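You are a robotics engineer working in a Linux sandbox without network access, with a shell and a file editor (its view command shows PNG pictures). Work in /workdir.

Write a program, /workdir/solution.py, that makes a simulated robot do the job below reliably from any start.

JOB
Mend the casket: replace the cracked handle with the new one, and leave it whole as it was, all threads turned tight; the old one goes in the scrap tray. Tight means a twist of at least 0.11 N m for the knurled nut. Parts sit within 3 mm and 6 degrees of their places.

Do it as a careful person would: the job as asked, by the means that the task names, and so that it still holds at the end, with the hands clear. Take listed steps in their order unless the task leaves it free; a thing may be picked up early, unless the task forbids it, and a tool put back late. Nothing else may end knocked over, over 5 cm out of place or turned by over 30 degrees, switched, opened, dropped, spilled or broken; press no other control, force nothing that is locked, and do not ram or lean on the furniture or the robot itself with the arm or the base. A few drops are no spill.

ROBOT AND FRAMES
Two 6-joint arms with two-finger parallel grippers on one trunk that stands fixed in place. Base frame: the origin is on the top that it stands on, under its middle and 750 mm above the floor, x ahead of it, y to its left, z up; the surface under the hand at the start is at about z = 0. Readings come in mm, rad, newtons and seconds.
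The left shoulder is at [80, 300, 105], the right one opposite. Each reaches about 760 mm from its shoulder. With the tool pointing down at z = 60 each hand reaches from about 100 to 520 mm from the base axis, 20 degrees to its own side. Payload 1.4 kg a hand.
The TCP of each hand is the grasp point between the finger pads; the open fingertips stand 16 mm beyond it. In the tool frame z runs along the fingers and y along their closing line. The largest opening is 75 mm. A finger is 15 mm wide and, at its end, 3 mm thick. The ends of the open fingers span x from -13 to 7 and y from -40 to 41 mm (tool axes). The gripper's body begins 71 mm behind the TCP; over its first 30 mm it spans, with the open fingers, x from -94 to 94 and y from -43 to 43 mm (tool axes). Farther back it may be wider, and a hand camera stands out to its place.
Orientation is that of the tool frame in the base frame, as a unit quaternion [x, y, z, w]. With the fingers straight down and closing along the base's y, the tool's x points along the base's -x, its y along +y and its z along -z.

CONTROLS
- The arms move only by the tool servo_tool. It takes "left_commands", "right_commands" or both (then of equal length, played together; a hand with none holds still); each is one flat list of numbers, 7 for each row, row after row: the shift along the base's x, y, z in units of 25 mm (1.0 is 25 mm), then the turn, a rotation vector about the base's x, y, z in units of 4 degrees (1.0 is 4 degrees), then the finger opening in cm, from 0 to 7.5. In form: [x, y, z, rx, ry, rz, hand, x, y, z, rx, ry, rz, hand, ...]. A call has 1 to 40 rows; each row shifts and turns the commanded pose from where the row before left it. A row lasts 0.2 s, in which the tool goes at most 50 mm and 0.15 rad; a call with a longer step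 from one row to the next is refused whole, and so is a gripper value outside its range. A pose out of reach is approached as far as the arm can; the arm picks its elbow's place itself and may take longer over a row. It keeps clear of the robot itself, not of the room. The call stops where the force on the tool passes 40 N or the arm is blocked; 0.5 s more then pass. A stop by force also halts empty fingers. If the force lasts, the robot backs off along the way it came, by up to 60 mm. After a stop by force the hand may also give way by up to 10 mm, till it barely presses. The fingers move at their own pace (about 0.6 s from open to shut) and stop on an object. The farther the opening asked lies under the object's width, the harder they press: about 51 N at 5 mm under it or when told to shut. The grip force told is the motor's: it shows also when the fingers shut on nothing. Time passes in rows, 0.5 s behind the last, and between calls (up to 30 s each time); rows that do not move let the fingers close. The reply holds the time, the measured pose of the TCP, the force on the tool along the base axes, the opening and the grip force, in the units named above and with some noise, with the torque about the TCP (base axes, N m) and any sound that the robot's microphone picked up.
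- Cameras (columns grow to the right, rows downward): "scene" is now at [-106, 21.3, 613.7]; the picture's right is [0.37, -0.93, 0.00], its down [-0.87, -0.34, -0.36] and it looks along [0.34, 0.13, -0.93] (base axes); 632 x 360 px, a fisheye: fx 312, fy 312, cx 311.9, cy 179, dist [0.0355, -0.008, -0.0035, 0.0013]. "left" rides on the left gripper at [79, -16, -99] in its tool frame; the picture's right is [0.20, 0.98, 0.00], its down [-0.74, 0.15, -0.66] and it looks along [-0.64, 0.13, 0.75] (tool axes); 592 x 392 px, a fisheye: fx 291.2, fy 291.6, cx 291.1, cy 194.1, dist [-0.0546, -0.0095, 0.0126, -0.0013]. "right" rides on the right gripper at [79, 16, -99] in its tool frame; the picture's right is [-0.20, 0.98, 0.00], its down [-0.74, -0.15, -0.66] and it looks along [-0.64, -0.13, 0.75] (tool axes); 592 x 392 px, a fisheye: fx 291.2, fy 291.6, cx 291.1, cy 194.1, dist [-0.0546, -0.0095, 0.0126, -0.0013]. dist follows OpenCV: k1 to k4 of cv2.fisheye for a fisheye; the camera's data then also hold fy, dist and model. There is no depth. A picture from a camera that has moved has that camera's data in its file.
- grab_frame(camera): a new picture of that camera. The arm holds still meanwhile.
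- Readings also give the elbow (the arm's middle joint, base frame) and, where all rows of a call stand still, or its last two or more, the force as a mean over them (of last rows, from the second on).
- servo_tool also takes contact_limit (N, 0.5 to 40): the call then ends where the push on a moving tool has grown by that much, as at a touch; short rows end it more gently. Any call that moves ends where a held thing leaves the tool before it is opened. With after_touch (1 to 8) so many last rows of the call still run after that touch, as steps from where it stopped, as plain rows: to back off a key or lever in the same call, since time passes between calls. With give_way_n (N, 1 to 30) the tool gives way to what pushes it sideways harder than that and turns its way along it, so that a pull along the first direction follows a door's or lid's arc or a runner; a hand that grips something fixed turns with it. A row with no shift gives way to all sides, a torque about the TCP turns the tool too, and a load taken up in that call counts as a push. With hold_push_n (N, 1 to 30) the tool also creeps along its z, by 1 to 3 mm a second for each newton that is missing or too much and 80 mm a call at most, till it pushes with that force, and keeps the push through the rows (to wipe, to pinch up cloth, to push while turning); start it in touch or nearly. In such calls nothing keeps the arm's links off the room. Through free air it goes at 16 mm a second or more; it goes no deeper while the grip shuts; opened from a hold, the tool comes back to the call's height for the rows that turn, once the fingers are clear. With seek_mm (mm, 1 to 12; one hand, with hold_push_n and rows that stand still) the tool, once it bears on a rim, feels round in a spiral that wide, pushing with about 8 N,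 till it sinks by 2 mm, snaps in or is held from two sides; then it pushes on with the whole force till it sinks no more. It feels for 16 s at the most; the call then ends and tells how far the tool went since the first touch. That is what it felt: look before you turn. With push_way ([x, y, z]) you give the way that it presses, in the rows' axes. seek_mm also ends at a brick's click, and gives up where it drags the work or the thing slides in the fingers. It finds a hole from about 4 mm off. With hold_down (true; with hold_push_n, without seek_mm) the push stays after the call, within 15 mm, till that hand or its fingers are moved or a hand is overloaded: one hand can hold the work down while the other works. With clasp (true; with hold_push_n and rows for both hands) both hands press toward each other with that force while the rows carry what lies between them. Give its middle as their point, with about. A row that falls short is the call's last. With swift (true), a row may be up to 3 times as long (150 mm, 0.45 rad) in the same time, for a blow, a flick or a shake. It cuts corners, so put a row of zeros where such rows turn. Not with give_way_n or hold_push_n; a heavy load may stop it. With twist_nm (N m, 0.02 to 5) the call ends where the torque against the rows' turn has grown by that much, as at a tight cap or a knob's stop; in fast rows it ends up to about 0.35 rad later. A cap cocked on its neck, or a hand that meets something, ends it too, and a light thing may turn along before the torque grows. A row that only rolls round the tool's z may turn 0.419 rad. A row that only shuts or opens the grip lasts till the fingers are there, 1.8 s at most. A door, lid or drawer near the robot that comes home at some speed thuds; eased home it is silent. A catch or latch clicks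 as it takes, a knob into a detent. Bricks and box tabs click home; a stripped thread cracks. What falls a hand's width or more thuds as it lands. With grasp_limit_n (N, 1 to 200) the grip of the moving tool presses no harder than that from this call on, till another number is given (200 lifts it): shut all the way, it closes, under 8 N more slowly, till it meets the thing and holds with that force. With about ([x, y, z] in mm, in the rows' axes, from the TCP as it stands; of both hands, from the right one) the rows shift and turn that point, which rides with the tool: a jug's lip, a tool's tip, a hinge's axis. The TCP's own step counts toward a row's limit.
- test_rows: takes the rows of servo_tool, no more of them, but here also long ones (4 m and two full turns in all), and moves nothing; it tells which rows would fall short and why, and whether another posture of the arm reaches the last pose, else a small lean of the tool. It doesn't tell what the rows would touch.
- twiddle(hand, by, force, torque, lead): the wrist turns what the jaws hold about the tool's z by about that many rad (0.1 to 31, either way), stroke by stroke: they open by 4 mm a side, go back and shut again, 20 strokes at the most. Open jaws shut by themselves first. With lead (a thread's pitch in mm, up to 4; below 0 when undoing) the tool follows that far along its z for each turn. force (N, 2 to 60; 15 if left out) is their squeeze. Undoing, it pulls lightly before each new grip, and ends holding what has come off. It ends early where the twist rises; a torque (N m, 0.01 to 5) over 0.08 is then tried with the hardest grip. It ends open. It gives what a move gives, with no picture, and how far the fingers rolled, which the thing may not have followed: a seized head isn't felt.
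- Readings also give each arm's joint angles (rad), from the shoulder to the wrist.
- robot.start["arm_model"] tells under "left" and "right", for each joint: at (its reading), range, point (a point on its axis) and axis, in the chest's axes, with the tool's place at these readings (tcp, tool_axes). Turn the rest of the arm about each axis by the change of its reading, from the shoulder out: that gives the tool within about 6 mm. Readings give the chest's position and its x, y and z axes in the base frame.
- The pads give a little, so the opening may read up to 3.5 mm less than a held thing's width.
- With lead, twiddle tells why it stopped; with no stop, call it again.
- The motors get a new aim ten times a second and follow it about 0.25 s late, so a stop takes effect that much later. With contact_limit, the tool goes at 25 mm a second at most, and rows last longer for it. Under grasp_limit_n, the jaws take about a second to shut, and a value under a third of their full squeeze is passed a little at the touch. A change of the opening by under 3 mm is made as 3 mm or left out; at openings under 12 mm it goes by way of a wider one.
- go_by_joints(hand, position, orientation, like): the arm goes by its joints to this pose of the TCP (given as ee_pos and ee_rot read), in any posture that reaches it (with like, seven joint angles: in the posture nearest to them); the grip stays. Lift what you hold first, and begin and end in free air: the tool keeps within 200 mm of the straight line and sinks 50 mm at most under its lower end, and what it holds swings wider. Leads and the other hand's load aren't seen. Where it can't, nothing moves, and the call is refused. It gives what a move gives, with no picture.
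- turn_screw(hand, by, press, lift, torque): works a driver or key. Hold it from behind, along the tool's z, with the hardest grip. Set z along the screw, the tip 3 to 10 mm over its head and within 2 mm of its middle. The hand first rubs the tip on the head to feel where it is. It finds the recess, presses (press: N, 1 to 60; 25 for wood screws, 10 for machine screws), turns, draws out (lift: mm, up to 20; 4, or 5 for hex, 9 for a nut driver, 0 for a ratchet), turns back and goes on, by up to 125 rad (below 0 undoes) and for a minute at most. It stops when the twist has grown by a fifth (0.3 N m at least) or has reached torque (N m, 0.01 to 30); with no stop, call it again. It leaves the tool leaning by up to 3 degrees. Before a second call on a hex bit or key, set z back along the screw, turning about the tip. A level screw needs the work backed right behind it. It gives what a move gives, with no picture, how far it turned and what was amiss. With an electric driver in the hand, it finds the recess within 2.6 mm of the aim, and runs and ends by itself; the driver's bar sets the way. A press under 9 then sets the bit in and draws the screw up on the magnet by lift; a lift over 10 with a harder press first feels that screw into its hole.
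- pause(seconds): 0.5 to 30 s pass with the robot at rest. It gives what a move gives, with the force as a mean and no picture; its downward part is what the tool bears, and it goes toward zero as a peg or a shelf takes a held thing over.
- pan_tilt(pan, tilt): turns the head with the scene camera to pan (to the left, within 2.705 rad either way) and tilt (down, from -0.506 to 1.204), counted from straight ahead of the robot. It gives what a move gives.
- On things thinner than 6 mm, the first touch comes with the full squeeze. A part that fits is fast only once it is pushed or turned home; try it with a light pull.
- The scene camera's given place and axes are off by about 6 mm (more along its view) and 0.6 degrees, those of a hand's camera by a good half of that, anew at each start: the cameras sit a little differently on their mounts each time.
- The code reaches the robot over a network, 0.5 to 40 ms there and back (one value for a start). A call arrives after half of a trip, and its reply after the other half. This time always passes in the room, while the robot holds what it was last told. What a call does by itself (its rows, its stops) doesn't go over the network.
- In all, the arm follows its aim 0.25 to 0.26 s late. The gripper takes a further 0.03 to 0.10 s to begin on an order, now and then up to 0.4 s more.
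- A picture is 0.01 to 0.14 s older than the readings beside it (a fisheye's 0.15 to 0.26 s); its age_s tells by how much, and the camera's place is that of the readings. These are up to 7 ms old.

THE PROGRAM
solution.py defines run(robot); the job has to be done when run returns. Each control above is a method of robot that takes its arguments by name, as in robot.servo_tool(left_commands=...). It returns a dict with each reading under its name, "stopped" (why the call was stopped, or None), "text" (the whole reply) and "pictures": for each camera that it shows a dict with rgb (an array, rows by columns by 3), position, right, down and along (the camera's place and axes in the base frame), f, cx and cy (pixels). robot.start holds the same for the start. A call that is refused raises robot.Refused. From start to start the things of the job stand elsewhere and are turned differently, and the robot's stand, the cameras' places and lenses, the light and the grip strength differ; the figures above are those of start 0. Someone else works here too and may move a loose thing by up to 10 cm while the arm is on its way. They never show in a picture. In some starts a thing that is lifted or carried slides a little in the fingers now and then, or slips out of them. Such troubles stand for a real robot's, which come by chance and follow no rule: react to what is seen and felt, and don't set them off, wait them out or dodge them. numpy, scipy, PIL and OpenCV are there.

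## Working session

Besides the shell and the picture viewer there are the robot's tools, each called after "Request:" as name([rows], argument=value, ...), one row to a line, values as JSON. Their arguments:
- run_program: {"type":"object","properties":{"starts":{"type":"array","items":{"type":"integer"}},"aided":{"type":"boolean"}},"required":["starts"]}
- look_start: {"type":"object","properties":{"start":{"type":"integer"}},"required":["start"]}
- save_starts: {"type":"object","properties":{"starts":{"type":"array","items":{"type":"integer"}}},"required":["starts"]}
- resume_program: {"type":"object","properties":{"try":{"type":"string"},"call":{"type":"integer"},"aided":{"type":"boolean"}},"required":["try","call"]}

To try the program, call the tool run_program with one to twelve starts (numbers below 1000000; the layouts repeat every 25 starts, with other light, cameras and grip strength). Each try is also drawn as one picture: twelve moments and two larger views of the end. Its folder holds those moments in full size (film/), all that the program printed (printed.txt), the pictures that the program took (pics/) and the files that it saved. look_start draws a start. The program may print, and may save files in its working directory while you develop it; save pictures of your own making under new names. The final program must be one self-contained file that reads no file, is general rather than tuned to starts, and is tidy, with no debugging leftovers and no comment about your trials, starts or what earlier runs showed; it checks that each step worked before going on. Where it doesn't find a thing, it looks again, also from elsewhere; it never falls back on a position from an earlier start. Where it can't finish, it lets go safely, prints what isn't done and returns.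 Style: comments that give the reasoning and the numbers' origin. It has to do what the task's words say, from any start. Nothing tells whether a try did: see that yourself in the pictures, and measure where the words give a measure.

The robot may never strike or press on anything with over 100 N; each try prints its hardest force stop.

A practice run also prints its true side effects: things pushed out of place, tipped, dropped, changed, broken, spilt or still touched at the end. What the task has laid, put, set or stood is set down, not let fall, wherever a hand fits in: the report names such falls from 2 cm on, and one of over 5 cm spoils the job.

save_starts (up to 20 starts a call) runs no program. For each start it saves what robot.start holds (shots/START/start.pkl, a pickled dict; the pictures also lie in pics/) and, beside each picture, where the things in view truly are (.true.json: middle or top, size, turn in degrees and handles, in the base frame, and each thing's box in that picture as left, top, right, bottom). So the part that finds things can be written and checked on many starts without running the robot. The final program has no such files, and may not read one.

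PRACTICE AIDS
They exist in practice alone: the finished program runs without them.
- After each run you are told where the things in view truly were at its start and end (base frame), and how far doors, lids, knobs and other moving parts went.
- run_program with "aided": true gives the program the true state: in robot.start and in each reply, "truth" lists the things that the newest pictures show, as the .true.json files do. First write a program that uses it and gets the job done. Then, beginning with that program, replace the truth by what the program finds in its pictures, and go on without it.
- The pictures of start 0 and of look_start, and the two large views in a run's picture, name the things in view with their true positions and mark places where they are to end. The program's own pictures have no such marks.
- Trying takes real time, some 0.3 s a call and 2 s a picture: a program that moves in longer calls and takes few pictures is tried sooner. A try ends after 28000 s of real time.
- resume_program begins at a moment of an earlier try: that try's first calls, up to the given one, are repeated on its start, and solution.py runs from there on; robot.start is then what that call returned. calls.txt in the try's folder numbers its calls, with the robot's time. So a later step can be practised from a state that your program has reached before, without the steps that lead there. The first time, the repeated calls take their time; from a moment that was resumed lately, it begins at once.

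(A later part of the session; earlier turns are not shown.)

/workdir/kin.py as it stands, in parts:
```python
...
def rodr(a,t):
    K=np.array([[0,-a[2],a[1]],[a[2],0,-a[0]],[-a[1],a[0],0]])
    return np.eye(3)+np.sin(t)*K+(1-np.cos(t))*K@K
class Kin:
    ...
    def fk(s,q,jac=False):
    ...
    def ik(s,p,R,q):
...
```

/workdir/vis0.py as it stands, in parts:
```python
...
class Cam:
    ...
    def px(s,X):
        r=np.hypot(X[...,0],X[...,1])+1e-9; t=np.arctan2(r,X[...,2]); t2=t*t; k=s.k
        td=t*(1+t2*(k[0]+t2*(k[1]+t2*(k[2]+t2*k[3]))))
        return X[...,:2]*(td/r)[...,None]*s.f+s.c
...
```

View /workdir/pics/a.png

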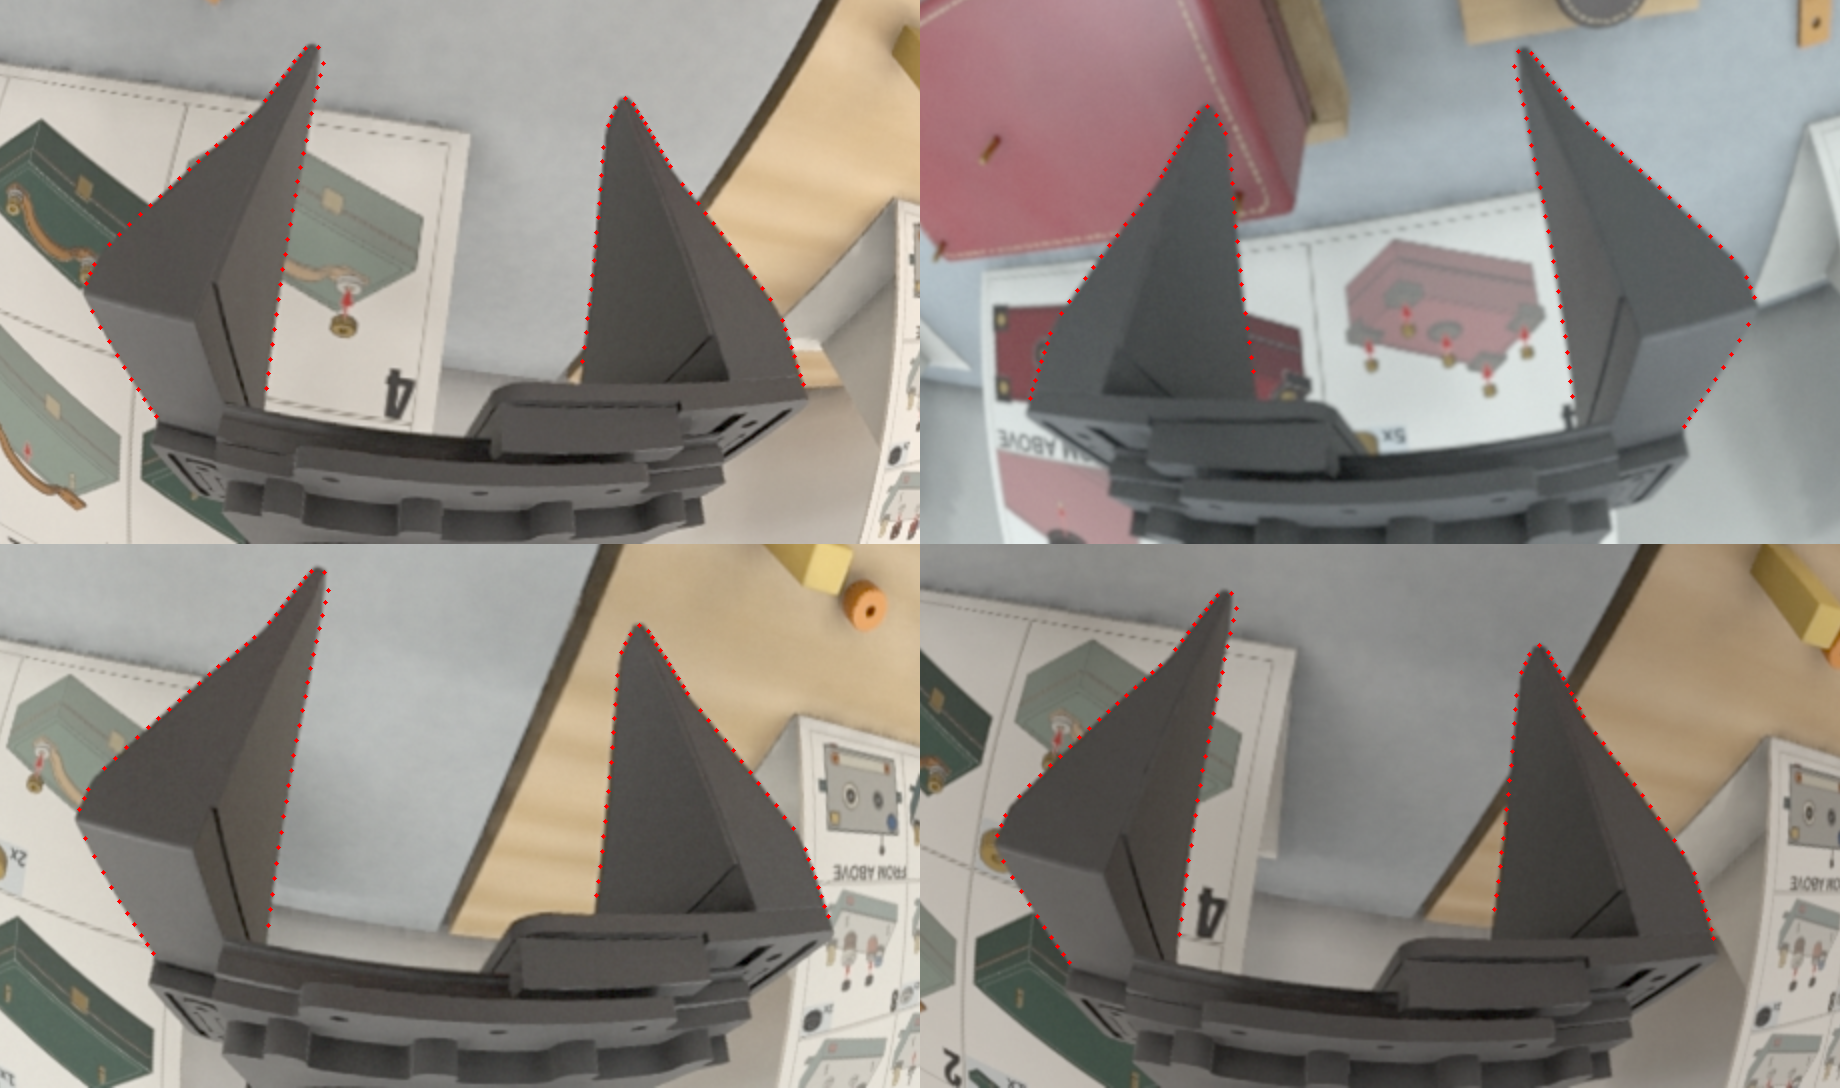

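```bash
cd /workdir; cat > an7.py <<'EOF'
import pickle
from vis0 import *
np.set_printoptions(precision=2,suppress=True,linewidth=200)
TC=np.array([79.03,-16.3,-99.25]); RC=np.array([[0.2025,-0.7385,-0.6432],[0.9793,0.153,0.1327],[0.0003,-0.6567,0.7541]])
def load(d,h,i):
    cam=Cam(d['pictures'][h]); cam.m=np.array([1,1 if h=='left' else -1,1]); cam.w=d[h+'_gripper_width']; cam.i=i
    cam.tc=TC*cam.m; cam.Rc=Rot.from_matrix(cam.m[:,None]*RC*[cam.m[1],1,1]).as_matrix()
    cam.g=cv2.GaussianBlur(cam.rgb.astype(np.float32).mean(2),(0,0),0.7)
    return cam
cams=[]
for s in range(25):
    d=pickle.load(open(f'shots/{s}/start.pkl','rb'))
    for h in ('left','right'): cams.append(load(d,h,len(cams)))
L=pickle.load(open('runs/004_start0/log.pkl','rb'))
S=[{**L[i-1],**d} for i,d in enumerate(L) if d['tag']=='shot']
for d in S[15:18]+S[16:18]*2: cams.append(load(d,'left',0)); print(cams[-1].w)
V=np.array([[-42,0,-38],[-4,0,14],[7,0,15],[7,3.3,15],[7.5,6,-13],[8,21,-52],[8,21,-62],[-45,21,-62],[8,22,-68.]])
SEG=[(0,1,-1,20),(1,2,-1,2),(2,3,-1,1),(3,4,-1,8),(4,5,-1,14),(5,6,-1,2),(6,7,-1,8),(8,5,1,6),(5,4,1,12),(4,3,1,8),(3,2,1,1),(2,1,1,3),(1,0,1,14)]
A,B,SG=(np.concatenate([[s[k]]*s[3] for s in SEG]) for k in range(3))
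T=np.concatenate([(np.arange(s[3])+1)/(s[3]+1) for s in SEG])[:,None]
def proj(c,V,x):
    R=Rot.from_rotvec(x[3:6]/150).as_matrix()@c.Rc; t=c.tc+x[:3]
    M=np.c_[np.ones(len(A)),SG*c.m[1],np.ones(len(A))]
    P=(V[A]*(1-T)+V[B]*T+[0,c.w/2,0])*M; Q=P+(V[B]-V[A])*M*0.01
    u=c.px((P-t)@R); d=c.px((Q-t)@R)-u; d/=np.linalg.norm(d,axis=1)[:,None]
    return u,np.c_[-d[:,1],d[:,0]]*c.m[1]
def search(c,u,n,w):
    s=np.arange(-w,w+.01,0.5); P=(u[:,None]+s[None,:,None]*n[:,None]).astype(np.float32)
    v=cv2.remap(c.g,P[...,0],P[...,1],cv2.INTER_LINEAR)
    g=np.gradient(v,axis=1); sc=g
    i=np.clip(sc.argmax(1),1,len(s)-2); r=np.arange(len(u))
    a,b,cc=g[r,i-1],g[r,i],g[r,i+1]; o=np.clip(0.5*(a-cc)/np.minimum(a-2*b+cc,-1e-3),-1,1)
    return u+n*(s[i]+0.5*o)[:,None],(b>3)
_,X=pickle.load(open('fing.pkl','rb')); X[:,:3]+=[3,0,0]; X[::2,1]-=2.3; X[1::2,1]+=2.3
V0=V.copy()
for it,w in enumerate([10,8,6,6,4,4,3,3,3,3,3,3,3,3]):
    obs=[search(c,*proj(c,V,X[c.i]),w) for c in cams]
    for sub in range(2):
        N=27+350; H=np.zeros((N,N)); g=np.zeros(N); sc=max(0.3,w/3-0.8)
        for c,(E,ok) in zip(cams,obs):
            def f(z):
                u,n=proj(c,z[:27].reshape(9,3),z[27:]); return (((E-u)*n).sum(1)-z[33])*ok
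            z=np.r_[V.ravel(),X[c.i]]; r=f(z); Jm=np.array([(f(z+e*1e-3)-r)/1e-3 for e in np.eye(34)]).T
            W=1/(1+(r/sc)**2)/sc**2; idx=np.r_[np.arange(27),27+7*c.i+np.arange(7)]
            H[np.ix_(idx,idx)]+=Jm.T@(W[:,None]*Jm); g[idx]+=Jm.T@(W*r)
        sv=np.full((9,3),5.); sv[:3,1]=0.3; sv[0,2]=sv[7,0]=sv[8,2]=0.05
        pr=1/np.r_[sv.ravel(),np.tile([3,3,3,.6,.6,.6,.3],50)]**2
        z=np.r_[(V-V0).ravel(),X.ravel()]; dz=-np.linalg.solve(H+np.diag(pr),g+pr*z)
        V=V+dz[:27].reshape(9,3); X=X+dz[27:].reshape(50,7)
    print(it,np.abs(dz).max(),X[::2].mean(0),X[1::2].mean(0))
print(V,X.std(0),X[0])
for c in cams:
    x=X[c.i];u,n=proj(c,V,x); E,ok=search(c,u,n,3); r=((E-u)*n).sum(1)-x[6]; print((ok&(abs(r)<0.7)).sum(),np.median(abs(r[ok])).round(2),end=' | ')
pickle.dump((V,X),open('fing2.pkl','wb'))
ims=[]
for k in (0,3,51,52):
    c=cams[k]; im=cv2.resize((255*(c.rgb[...,::-1]/255.)**0.6).astype(np.uint8),None,fx=2,fy=2); u,n=proj(c,V,X[c.i])
    for p in u: cv2.circle(im,(int(p[0]*2+1),int(p[1]*2+1)),1,(0,0,255),-1)
    ims.append(im[240:,120:1040])
cv2.imwrite('pics/a.png',np.vstack([np.hstack(ims[:2]),np.hstack(ims[2:4])]))
EOF
time python3 an7.py
```

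```text
75.0
50.0
33.0
50.0
33.0
50.0
33.0
0 1.4855996508398444 [ 0.24  0.82 -0.61 -0.   -0.03 -0.06 -0.02] [-0.06  0.95  0.41 -0.05  0.02 -0.01  0.01]
1 2.024682012167069 [ 0.29  0.75 -0.73 -0.05 -0.02 -0.06 -0.03] [-0.02  1.    0.31 -0.09  0.01  0.01  0.  ]
2 3.3626459785261535 [ 0.3   0.65 -0.8  -0.14 -0.01 -0.03 -0.03] [-0.02  1.04  0.33 -0.14 -0.01  0.    0.  ]
3 0.7264735836161895 [ 0.29  0.65 -0.82 -0.15 -0.01 -0.03 -0.03] [-0.03  1.03  0.32 -0.13 -0.01 -0.02  0.  ]
4 0.6509980645847037 [ 0.29  0.5  -0.93 -0.32  0.03 -0.02 -0.04] [ 0.01  1.    0.29 -0.18 -0.05 -0.13 -0.  ]
5 1.8956552316448214 [ 0.29  0.47 -0.96 -0.33  0.03 -0.04 -0.04] [ 0.03  0.98  0.24 -0.2  -0.05 -0.15 -0.  ]
6 1.5121029077871848 [ 0.27  0.31 -0.98 -0.4   0.05 -0.18 -0.05] [ 0.05  0.96  0.24 -0.25 -0.07 -0.17 -0.01]
7 0.14135281641634723 [ 0.27  0.36 -0.99 -0.4   0.04 -0.11 -0.05] [ 0.05  0.9   0.23 -0.26 -0.06 -0.25 -0.01]
8 0.572555788880741 [ 0.27  0.37 -1.   -0.39  0.06 -0.1  -0.05] [ 0.06  0.9   0.24 -0.27 -0.08 -0.25 -0.01]
9 0.40694742753375385 [ 0.27  0.35 -1.   -0.39  0.05 -0.13 -0.04] [ 0.06  0.88  0.22 -0.27 -0.07 -0.26 -0.01]
10 0.6208452549824206 [ 0.27  0.35 -1.01 -0.4   0.06 -0.13 -0.05] [ 0.06  0.89  0.23 -0.26 -0.08 -0.25 -0.01]
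11 1.1266245964722656 [ 0.27  0.31 -0.99 -0.39  0.06 -0.17 -0.05] [ 0.06  0.91  0.24 -0.28 -0.08 -0.22 -0.01]
12 3.4332585857172098 [ 0.29  0.37 -1.02 -0.4   0.05 -0.09 -0.05] [ 0.07  0.88  0.21 -0.26 -0.07 -0.27 -0.01]
13 2.1107213164232084 [ 0.28  0.35 -1.   -0.38  0.05 -0.13 -0.04] [ 0.06  0.93  0.24 -0.27 -0.07 -0.21 -0.01]
[[-52.99   2.45 -38.  ]
 [ -6.61  -0.41  13.59]
 [  5.53   0.49  16.41]
 [  6.16   3.01  13.5 ]
 [  6.36   7.5  -12.37]
 [  6.35  22.92 -49.31]
 [  6.6   25.97 -61.4 ]
 [-45.    24.33 -62.7 ]
 [  4.26  25.04 -68.  ]] [3.32 2.06 3.5  0.46 0.49 0.43 0.08] [ 0.69 -1.54 -2.21  0.04  0.55  0.65  0.05]
91 0.12 | 74 0.08 | 90 0.12 | 79 0.12 | 87 0.1 | 72 0.13 | 94 0.09 | 75 0.15 | 85 0.12 | 85 0.1 | 89 0.1 | 70 0.11 | 86 0.12 | 72 0.12 | 78 0.11 | 90 0.11 | 84 0.12 | 75 0.1 | 92 0.11 | 80 0.13 | 74 0.1 | 77 0.11 | 88 0.13 | 74 0.12 | 91 0.11 | 76 0.13 | 85 0.13 | 89 0.16 | 89 0.13 | 77 0.13 | 81 0.13 | 79 0.13 | 77 0.1 | 87 0.14 | 85 0.13 | 78 0.12 | 82 0.16 | 79 0.1 | 87 0.08 | 79 0.1 | 93 0.11 | 69 0.14 | 88 0.12 | 76 0.1 | 84 0.11 | 68 0.16 | 89 0.11 | 82 0.09 | 89 0.14 | 77 0.13 | 88 0.13 | 87 0.1 | 85 0.12 | 87 0.1 | 85 0.12 | 87 0.1 | 85 0.12 | 
real	0m21.425s
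user	0m13.641s
sys	0m0.342s
```

View /workdir/pics/a.png

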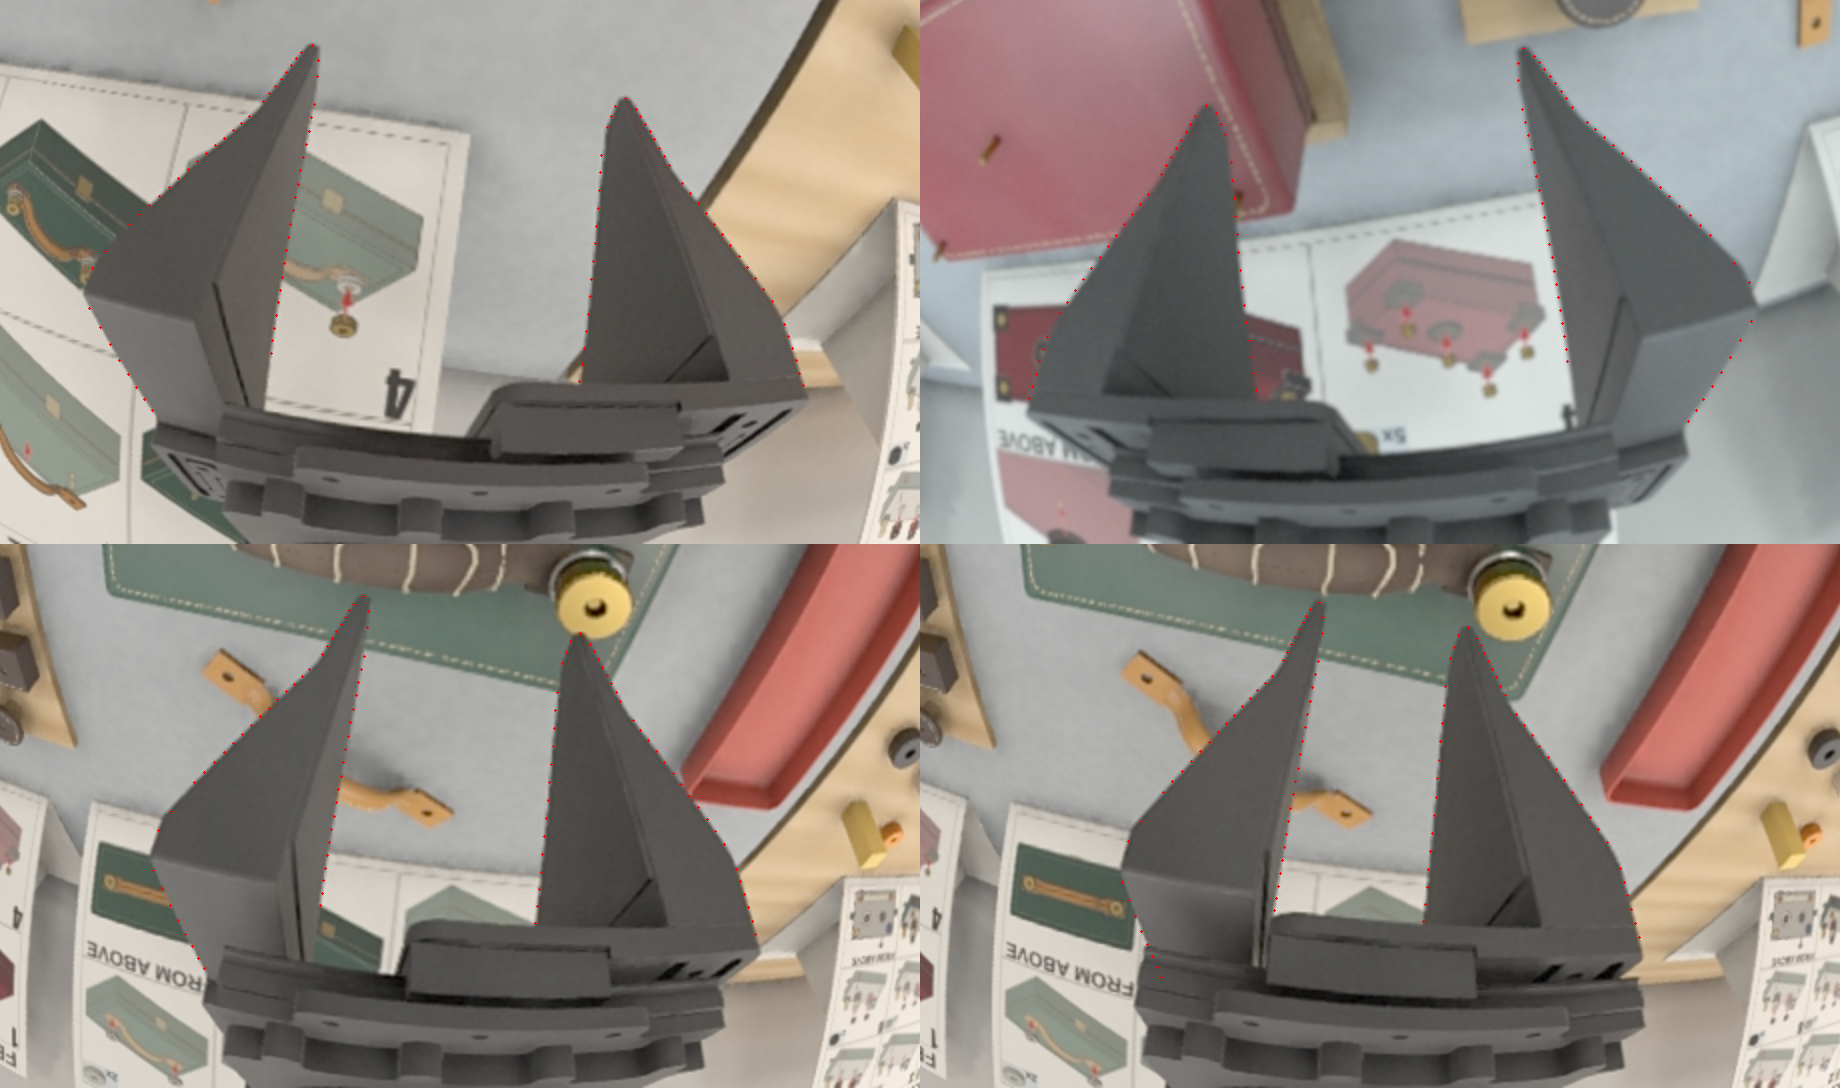

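```bash
cd /workdir; cat > an8.py <<'EOF'
import pickle,numpy as np,json
from kin import *
np.set_printoptions(precision=3,suppress=True,linewidth=200)
L=pickle.load(open('runs/004_start0/log.pkl','rb'))
K=Kin(L[0],'left'); A=[];T=[]
for d in L[1:]:
    if d['tag']!='pause': continue
    q=np.array(d['left_joint angles'])[J]; qc,e=K.ik(*d['cmd'],q)
    p,R,Jm=K.fk(q,True); tau=Jm[:3].T@np.array(d['left_ft_force'])/1000+Jm[3:].T@np.array(d['left_moment'])
    A.append(q-qc); T.append(tau)
A=np.array(A);T=np.array(T)
for j in range(6):
    c=np.polyfit(A[:,j],T[:,j],1); print(j,c,np.std(T[:,j]-np.polyval(c,A[:,j])),A[:,j].min(),A[:,j].max())
DOWN=np.diag([-1.,1,-1])
def rng(K,p,z):
    ok=[]
    base=K.pt[0]; az=np.arctan2(p[1]-base[1],p[0]-base[0])
    for a in range(-115,116,5):
        q0=np.array([az*K.ax[0][2],0.6,1.2,1.3,1.57,-np.radians(a)*-K.ax[5][2]])
        q,e=K.ik(np.r_[p[:2],z],rodr([0,0,1],az+np.radians(a))@DOWN,q0)
        ok.append('#' if e<0.1 and np.all(q>K.lim[:,0]+0.04) and np.all(q<K.lim[:,1]-0.04) else '.')
    return ''.join(ok)
for s in range(25):
    d=pickle.load(open(f'shots/{s}/start.pkl','rb')); KK={h:Kin(d,h) for h in ('left','right')}
    th=json.load(open(f'shots/{s}/pics/000_scene.true.json'))['things']
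    n=sorted([t['centre'] for t in th if t['name']=='knurled nut'],key=lambda c:c[1])
    p=np.array(n[0])
    print(s,n[0],[int(np.hypot(*(p-KK[h].pt[0])[:2])) for h in KK],rng(KK['left'],p,100),rng(KK['left'],p,125),'R',rng(KK['right'],p,100))
EOF
python3 an8.py
```

```text
0 [25.029 -0.015] 0.15830672713834404 -0.010907123706664135 0.012109467749543412
1 [-22.861   0.113] 0.2029770801174106 -0.022251392282935878 0.020351266201911383
2 [84.968 -0.07 ] 0.40037601783616295 -0.018981063725636904 0.027808136672760053
3 [14.924 -0.039] 0.6785197708125869 -0.013197020097541534 0.010869975698433398
4 [-23.685  -0.195] 0.18266595137111016 -0.008777555480551813 0.00023684513159905052
5 [4.83  0.005] 0.10207465329658316 -0.018021047534325985 0.019051830179361684
0 [199.0, 42.0, 81.0] [293, 369] ############################################### ############################################### R ###############################################
1 [408.0, 34.0, 81.0] [438, 482] ########...............................######## ............................................... R ...............................................
2 [351.0, 60.0, 81.0] [376, 462] ############################################### ##################...........################## R #.............................................#
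3 [132.0, -35.0, 81.0] [342, 274] ############################################### ############################################### R ###############################################
4 [363.0, 60.0, 81.0] [386, 470] ############################################### ##############...................############## R ...............................................
5 [266.0, 59.0, 81.0] [316, 413] ############################################### ############################################### R ###############.................###############
6 [363.0, 40.0, 81.0] [399, 455] ############################################### ##########...........................########## R ###.........................................###
7 [342.0, 36.0, 81.0] [386, 438] ############################################### ##############...................############## R #######.................................#######
8 [279.0, 4.0, 81.0] [368, 374] ############################################### ############################################### R ###############################################
9 [357.0, -60.0, 81.0] [466, 381] ............................................... ............................................... R ###############################################
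10 [277.0, 73.0, 81.0] [314, 431] ############################################### ############################################### R #########.............................#########
11 [382.0, -21.0, 81.0] [454, 425] ###.........................................### ............................................... R ###########.........................###########
12 [327.0, -12.0, 81.0] [410, 392] #################.............################# ######..................................####### R ###############################################
13 [142.0, 12.0, 81.0] [299, 322] ############################################### ############################################### R ###############################################
14 [323.0, 39.0, 81.0] [370, 429] ############################################### ############################################### R ##########...........................##########
15 [340.0, 53.0, 81.0] [373, 450] ############################################### #####################.....##################### R ####.......................................####
16 [352.0, 182.0, 81.0] [314, 563] ############################################### ############################################### R ...............................................
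17 [251.0, 14.0, 81.0] [343, 367] ############################################### ############################################### R ###############################################
18 [338.0, 61.0, 81.0] [366, 455] ############################################### ############################################### R ###.........................................###
19 [212.0, 30.0, 81.0] [309, 363] ############################################### ############################################### R ###############################################
20 [235.0, -1.0, 81.0] [348, 346] ############################################### ############################################### R ###############################################
21 [355.0, -8.0, 81.0] [426, 414] ###########.........................########### ##...........................................## R ###############.................###############
22 [315.0, 42.0, 81.0] [362, 426] ############################################### ############################################### R ###########.........................###########
23 [297.0, 62.0, 81.0] [335, 432] ############################################### ############################################### R #########.............................#########
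24 [271.0, 50.0, 81.0] [326, 408] ############################################### ############################################### R ##################...........##################
```

```bash
cd /workdir; cat > an9.py <<'EOF'
import pickle,numpy as np,json
from kin import *
np.set_printoptions(precision=3,suppress=True,linewidth=200)
L=pickle.load(open('runs/004_start0/log.pkl','rb'))
K=Kin(L[0],'left')
for name in ('full','v6','v3','v4'):
    A=[];T=[]
    for d in L[1:]:
        if d['tag']!='pause': continue
        q=np.array(d['left_joint angles'])[J]; qc,e=K.ik(*d['cmd'],q)
        p,R,Jm=K.fk(q,True); Jm[:3]/=1000
        if name=='full': M=np.linalg.inv(Jm.T)[:3]
        elif name=='v6': M=np.linalg.pinv(Jm[:3].T)
        elif name=='v3': M=np.c_[np.linalg.inv(Jm[:3,:3].T),np.zeros((3,3))]
        elif name=='v4': M=np.c_[np.linalg.pinv(Jm[:3,:4].T),np.zeros((3,2))]
        A.append(np.c_[M*(q-qc),np.eye(3)]); T.append(d['left_ft_force'])
    A=np.vstack(A);T=np.concatenate(T); c=np.linalg.lstsq(A,T,rcond=None)[0]; print(name,c,np.std(T-A@c),np.std(T))
A=[];T=[]
for d in L[1:]:
    if d['tag']=='shot': continue
    q=np.array(d['left_joint angles'])[J]; qc,e=K.ik(*d['cmd'],q)
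    p,R,Jm=K.fk(q,True); Jm[:3]/=1000
    if d['tag']=='pause': A.append(np.c_[np.linalg.inv(Jm.T)[3:]*(q-qc),np.eye(3)]); T.append(d['left_moment'])
A=np.vstack(A);T=np.concatenate(T); c=np.linalg.lstsq(A,T,rcond=None)[0]; print(name,c,np.std(T-A@c),np.std(T))
for d in L[135:175]:
    if d['tag']=='shot': continue
    q=np.array(d['left_joint angles'])[J]; qc,e=K.ik(*d['cmd'],q); print(d['tag'],(q-qc)*1000,d['left_moment'])
EOF
python3 an9.py
```

```text
full [31.638 42.064 34.833  8.537 16.275  4.198 -0.16   0.166 -0.084] 0.8443531108983929 2.2414939644814447
v6 [ 45.773  40.234 122.398  15.019 -71.233  -5.17   -0.477  -0.826   0.404] 0.9785876869269456 2.2414939644814447
v3 [ 27.81  -13.484  72.651   0.      0.      0.      0.464  -0.329  -0.388] 1.1952165946730848 2.2414939644814447
v4 [ 27.969  38.718 119.75   14.561  -0.     -0.      0.124   0.003   0.303] 1.010411991573791 2.2414939644814447
v4 [-3.506 -0.662 -0.01   6.323  5.01   4.041  0.001 -0.001 -0.003] 0.027829887869270382 0.04770447726695753
pause [  3.093   4.895  21.801 -13.197  -4.764   8.035] [-0.07, 0.0, 0.07]
roll [  3.113  11.859 -13.066 -10.302  -4.763 -40.543] [-0.05, -0.05, -0.04]
pause [  1.113  11.859  -9.066 -10.302  -4.763 -14.543] [-0.05, -0.03, -0.05]
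roll [  6.276  19.798 -18.981  -8.335  -4.758 -44.98 ] [-0.06, -0.02, -0.06]
pause [  6.276  17.798 -18.981  -4.335  -4.758 -12.98 ] [-0.06, -0.04, -0.04]
roll [ -8.887 -11.141  19.934   9.698  -4.763  38.457] [0.02, 0.07, 0.08]
pause [-8.887 -9.141 18.934  6.698 -4.763 10.457] [0.0, 0.06, 0.07]
roll [-10.964 -10.116  18.746   8.869  -4.764  33.979] [-0.02, 0.06, 0.04]
pause [-8.963 -6.116 16.746  8.869 -4.764  7.979] [-0.01, 0.05, 0.06]
roll [ -8.454 -10.824  15.825  10.508  -6.761  33.087] [0.04, 0.03, 0.04]
pause [ -8.454 -10.824  15.825  10.508  -6.761  11.087] [0.03, 0.03, 0.05]
roll [-9.967 -4.21  11.605  7.119 -6.755 35.173] [0.05, 0.03, 0.05]
pause [-7.967 -4.21  11.605  7.119 -6.755 13.173] [0.03, 0.06, 0.09]
roll [ -6.439  23.351 -18.315   0.481  -4.747  36.3  ] [-0.02, -0.01, 0.06]
pause [ -6.439  20.351 -17.315   0.481  -4.747   9.3  ] [-0.01, 0.02, 0.07]
roll [-10.049  15.994 -21.339  -5.138  -4.738  35.289] [-0.07, -0.03, 0.07]
pause [ -8.049  15.994 -17.339  -5.138  -4.738   8.289] [-0.01, -0.06, 0.01]
roll [  7.561 -10.649  16.685   8.481  -4.747 -38.7  ] [0.03, 0.06, -0.03]
pause [  7.561 -10.649  16.685   7.481  -4.747 -10.7  ] [0.0, 0.05, -0.06]
roll [  9.034  -8.21   18.604   7.119  -4.755 -35.826] [-0.01, 0.09, -0.08]
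pause [ 9.034 -8.21  18.604  3.119 -4.755 -9.827] [0.0, 0.07, -0.06]
roll [  5.546  -3.824  11.825   5.508  -4.761 -39.912] [0.0, 0.03, -0.05]
pause [  3.546  -3.824  11.825   3.508  -4.761 -14.913] [0.0, 0.06, -0.05]
roll [  5.037  15.884 -14.254  -2.131  -4.764 -41.021] [-0.07, 0.02, -0.06]
pause [  5.037  15.884 -14.254  -2.131  -4.764 -18.021] [-0.02, 0.01, -0.09]
go [  5.037  12.884 -14.254  -2.131  -4.764 -11.021] [0.0, 0.0, -0.05]
pause [  5.037  12.884 -12.254  -2.131  -4.764 -11.021] [-0.03, 0.06, -0.08]
```

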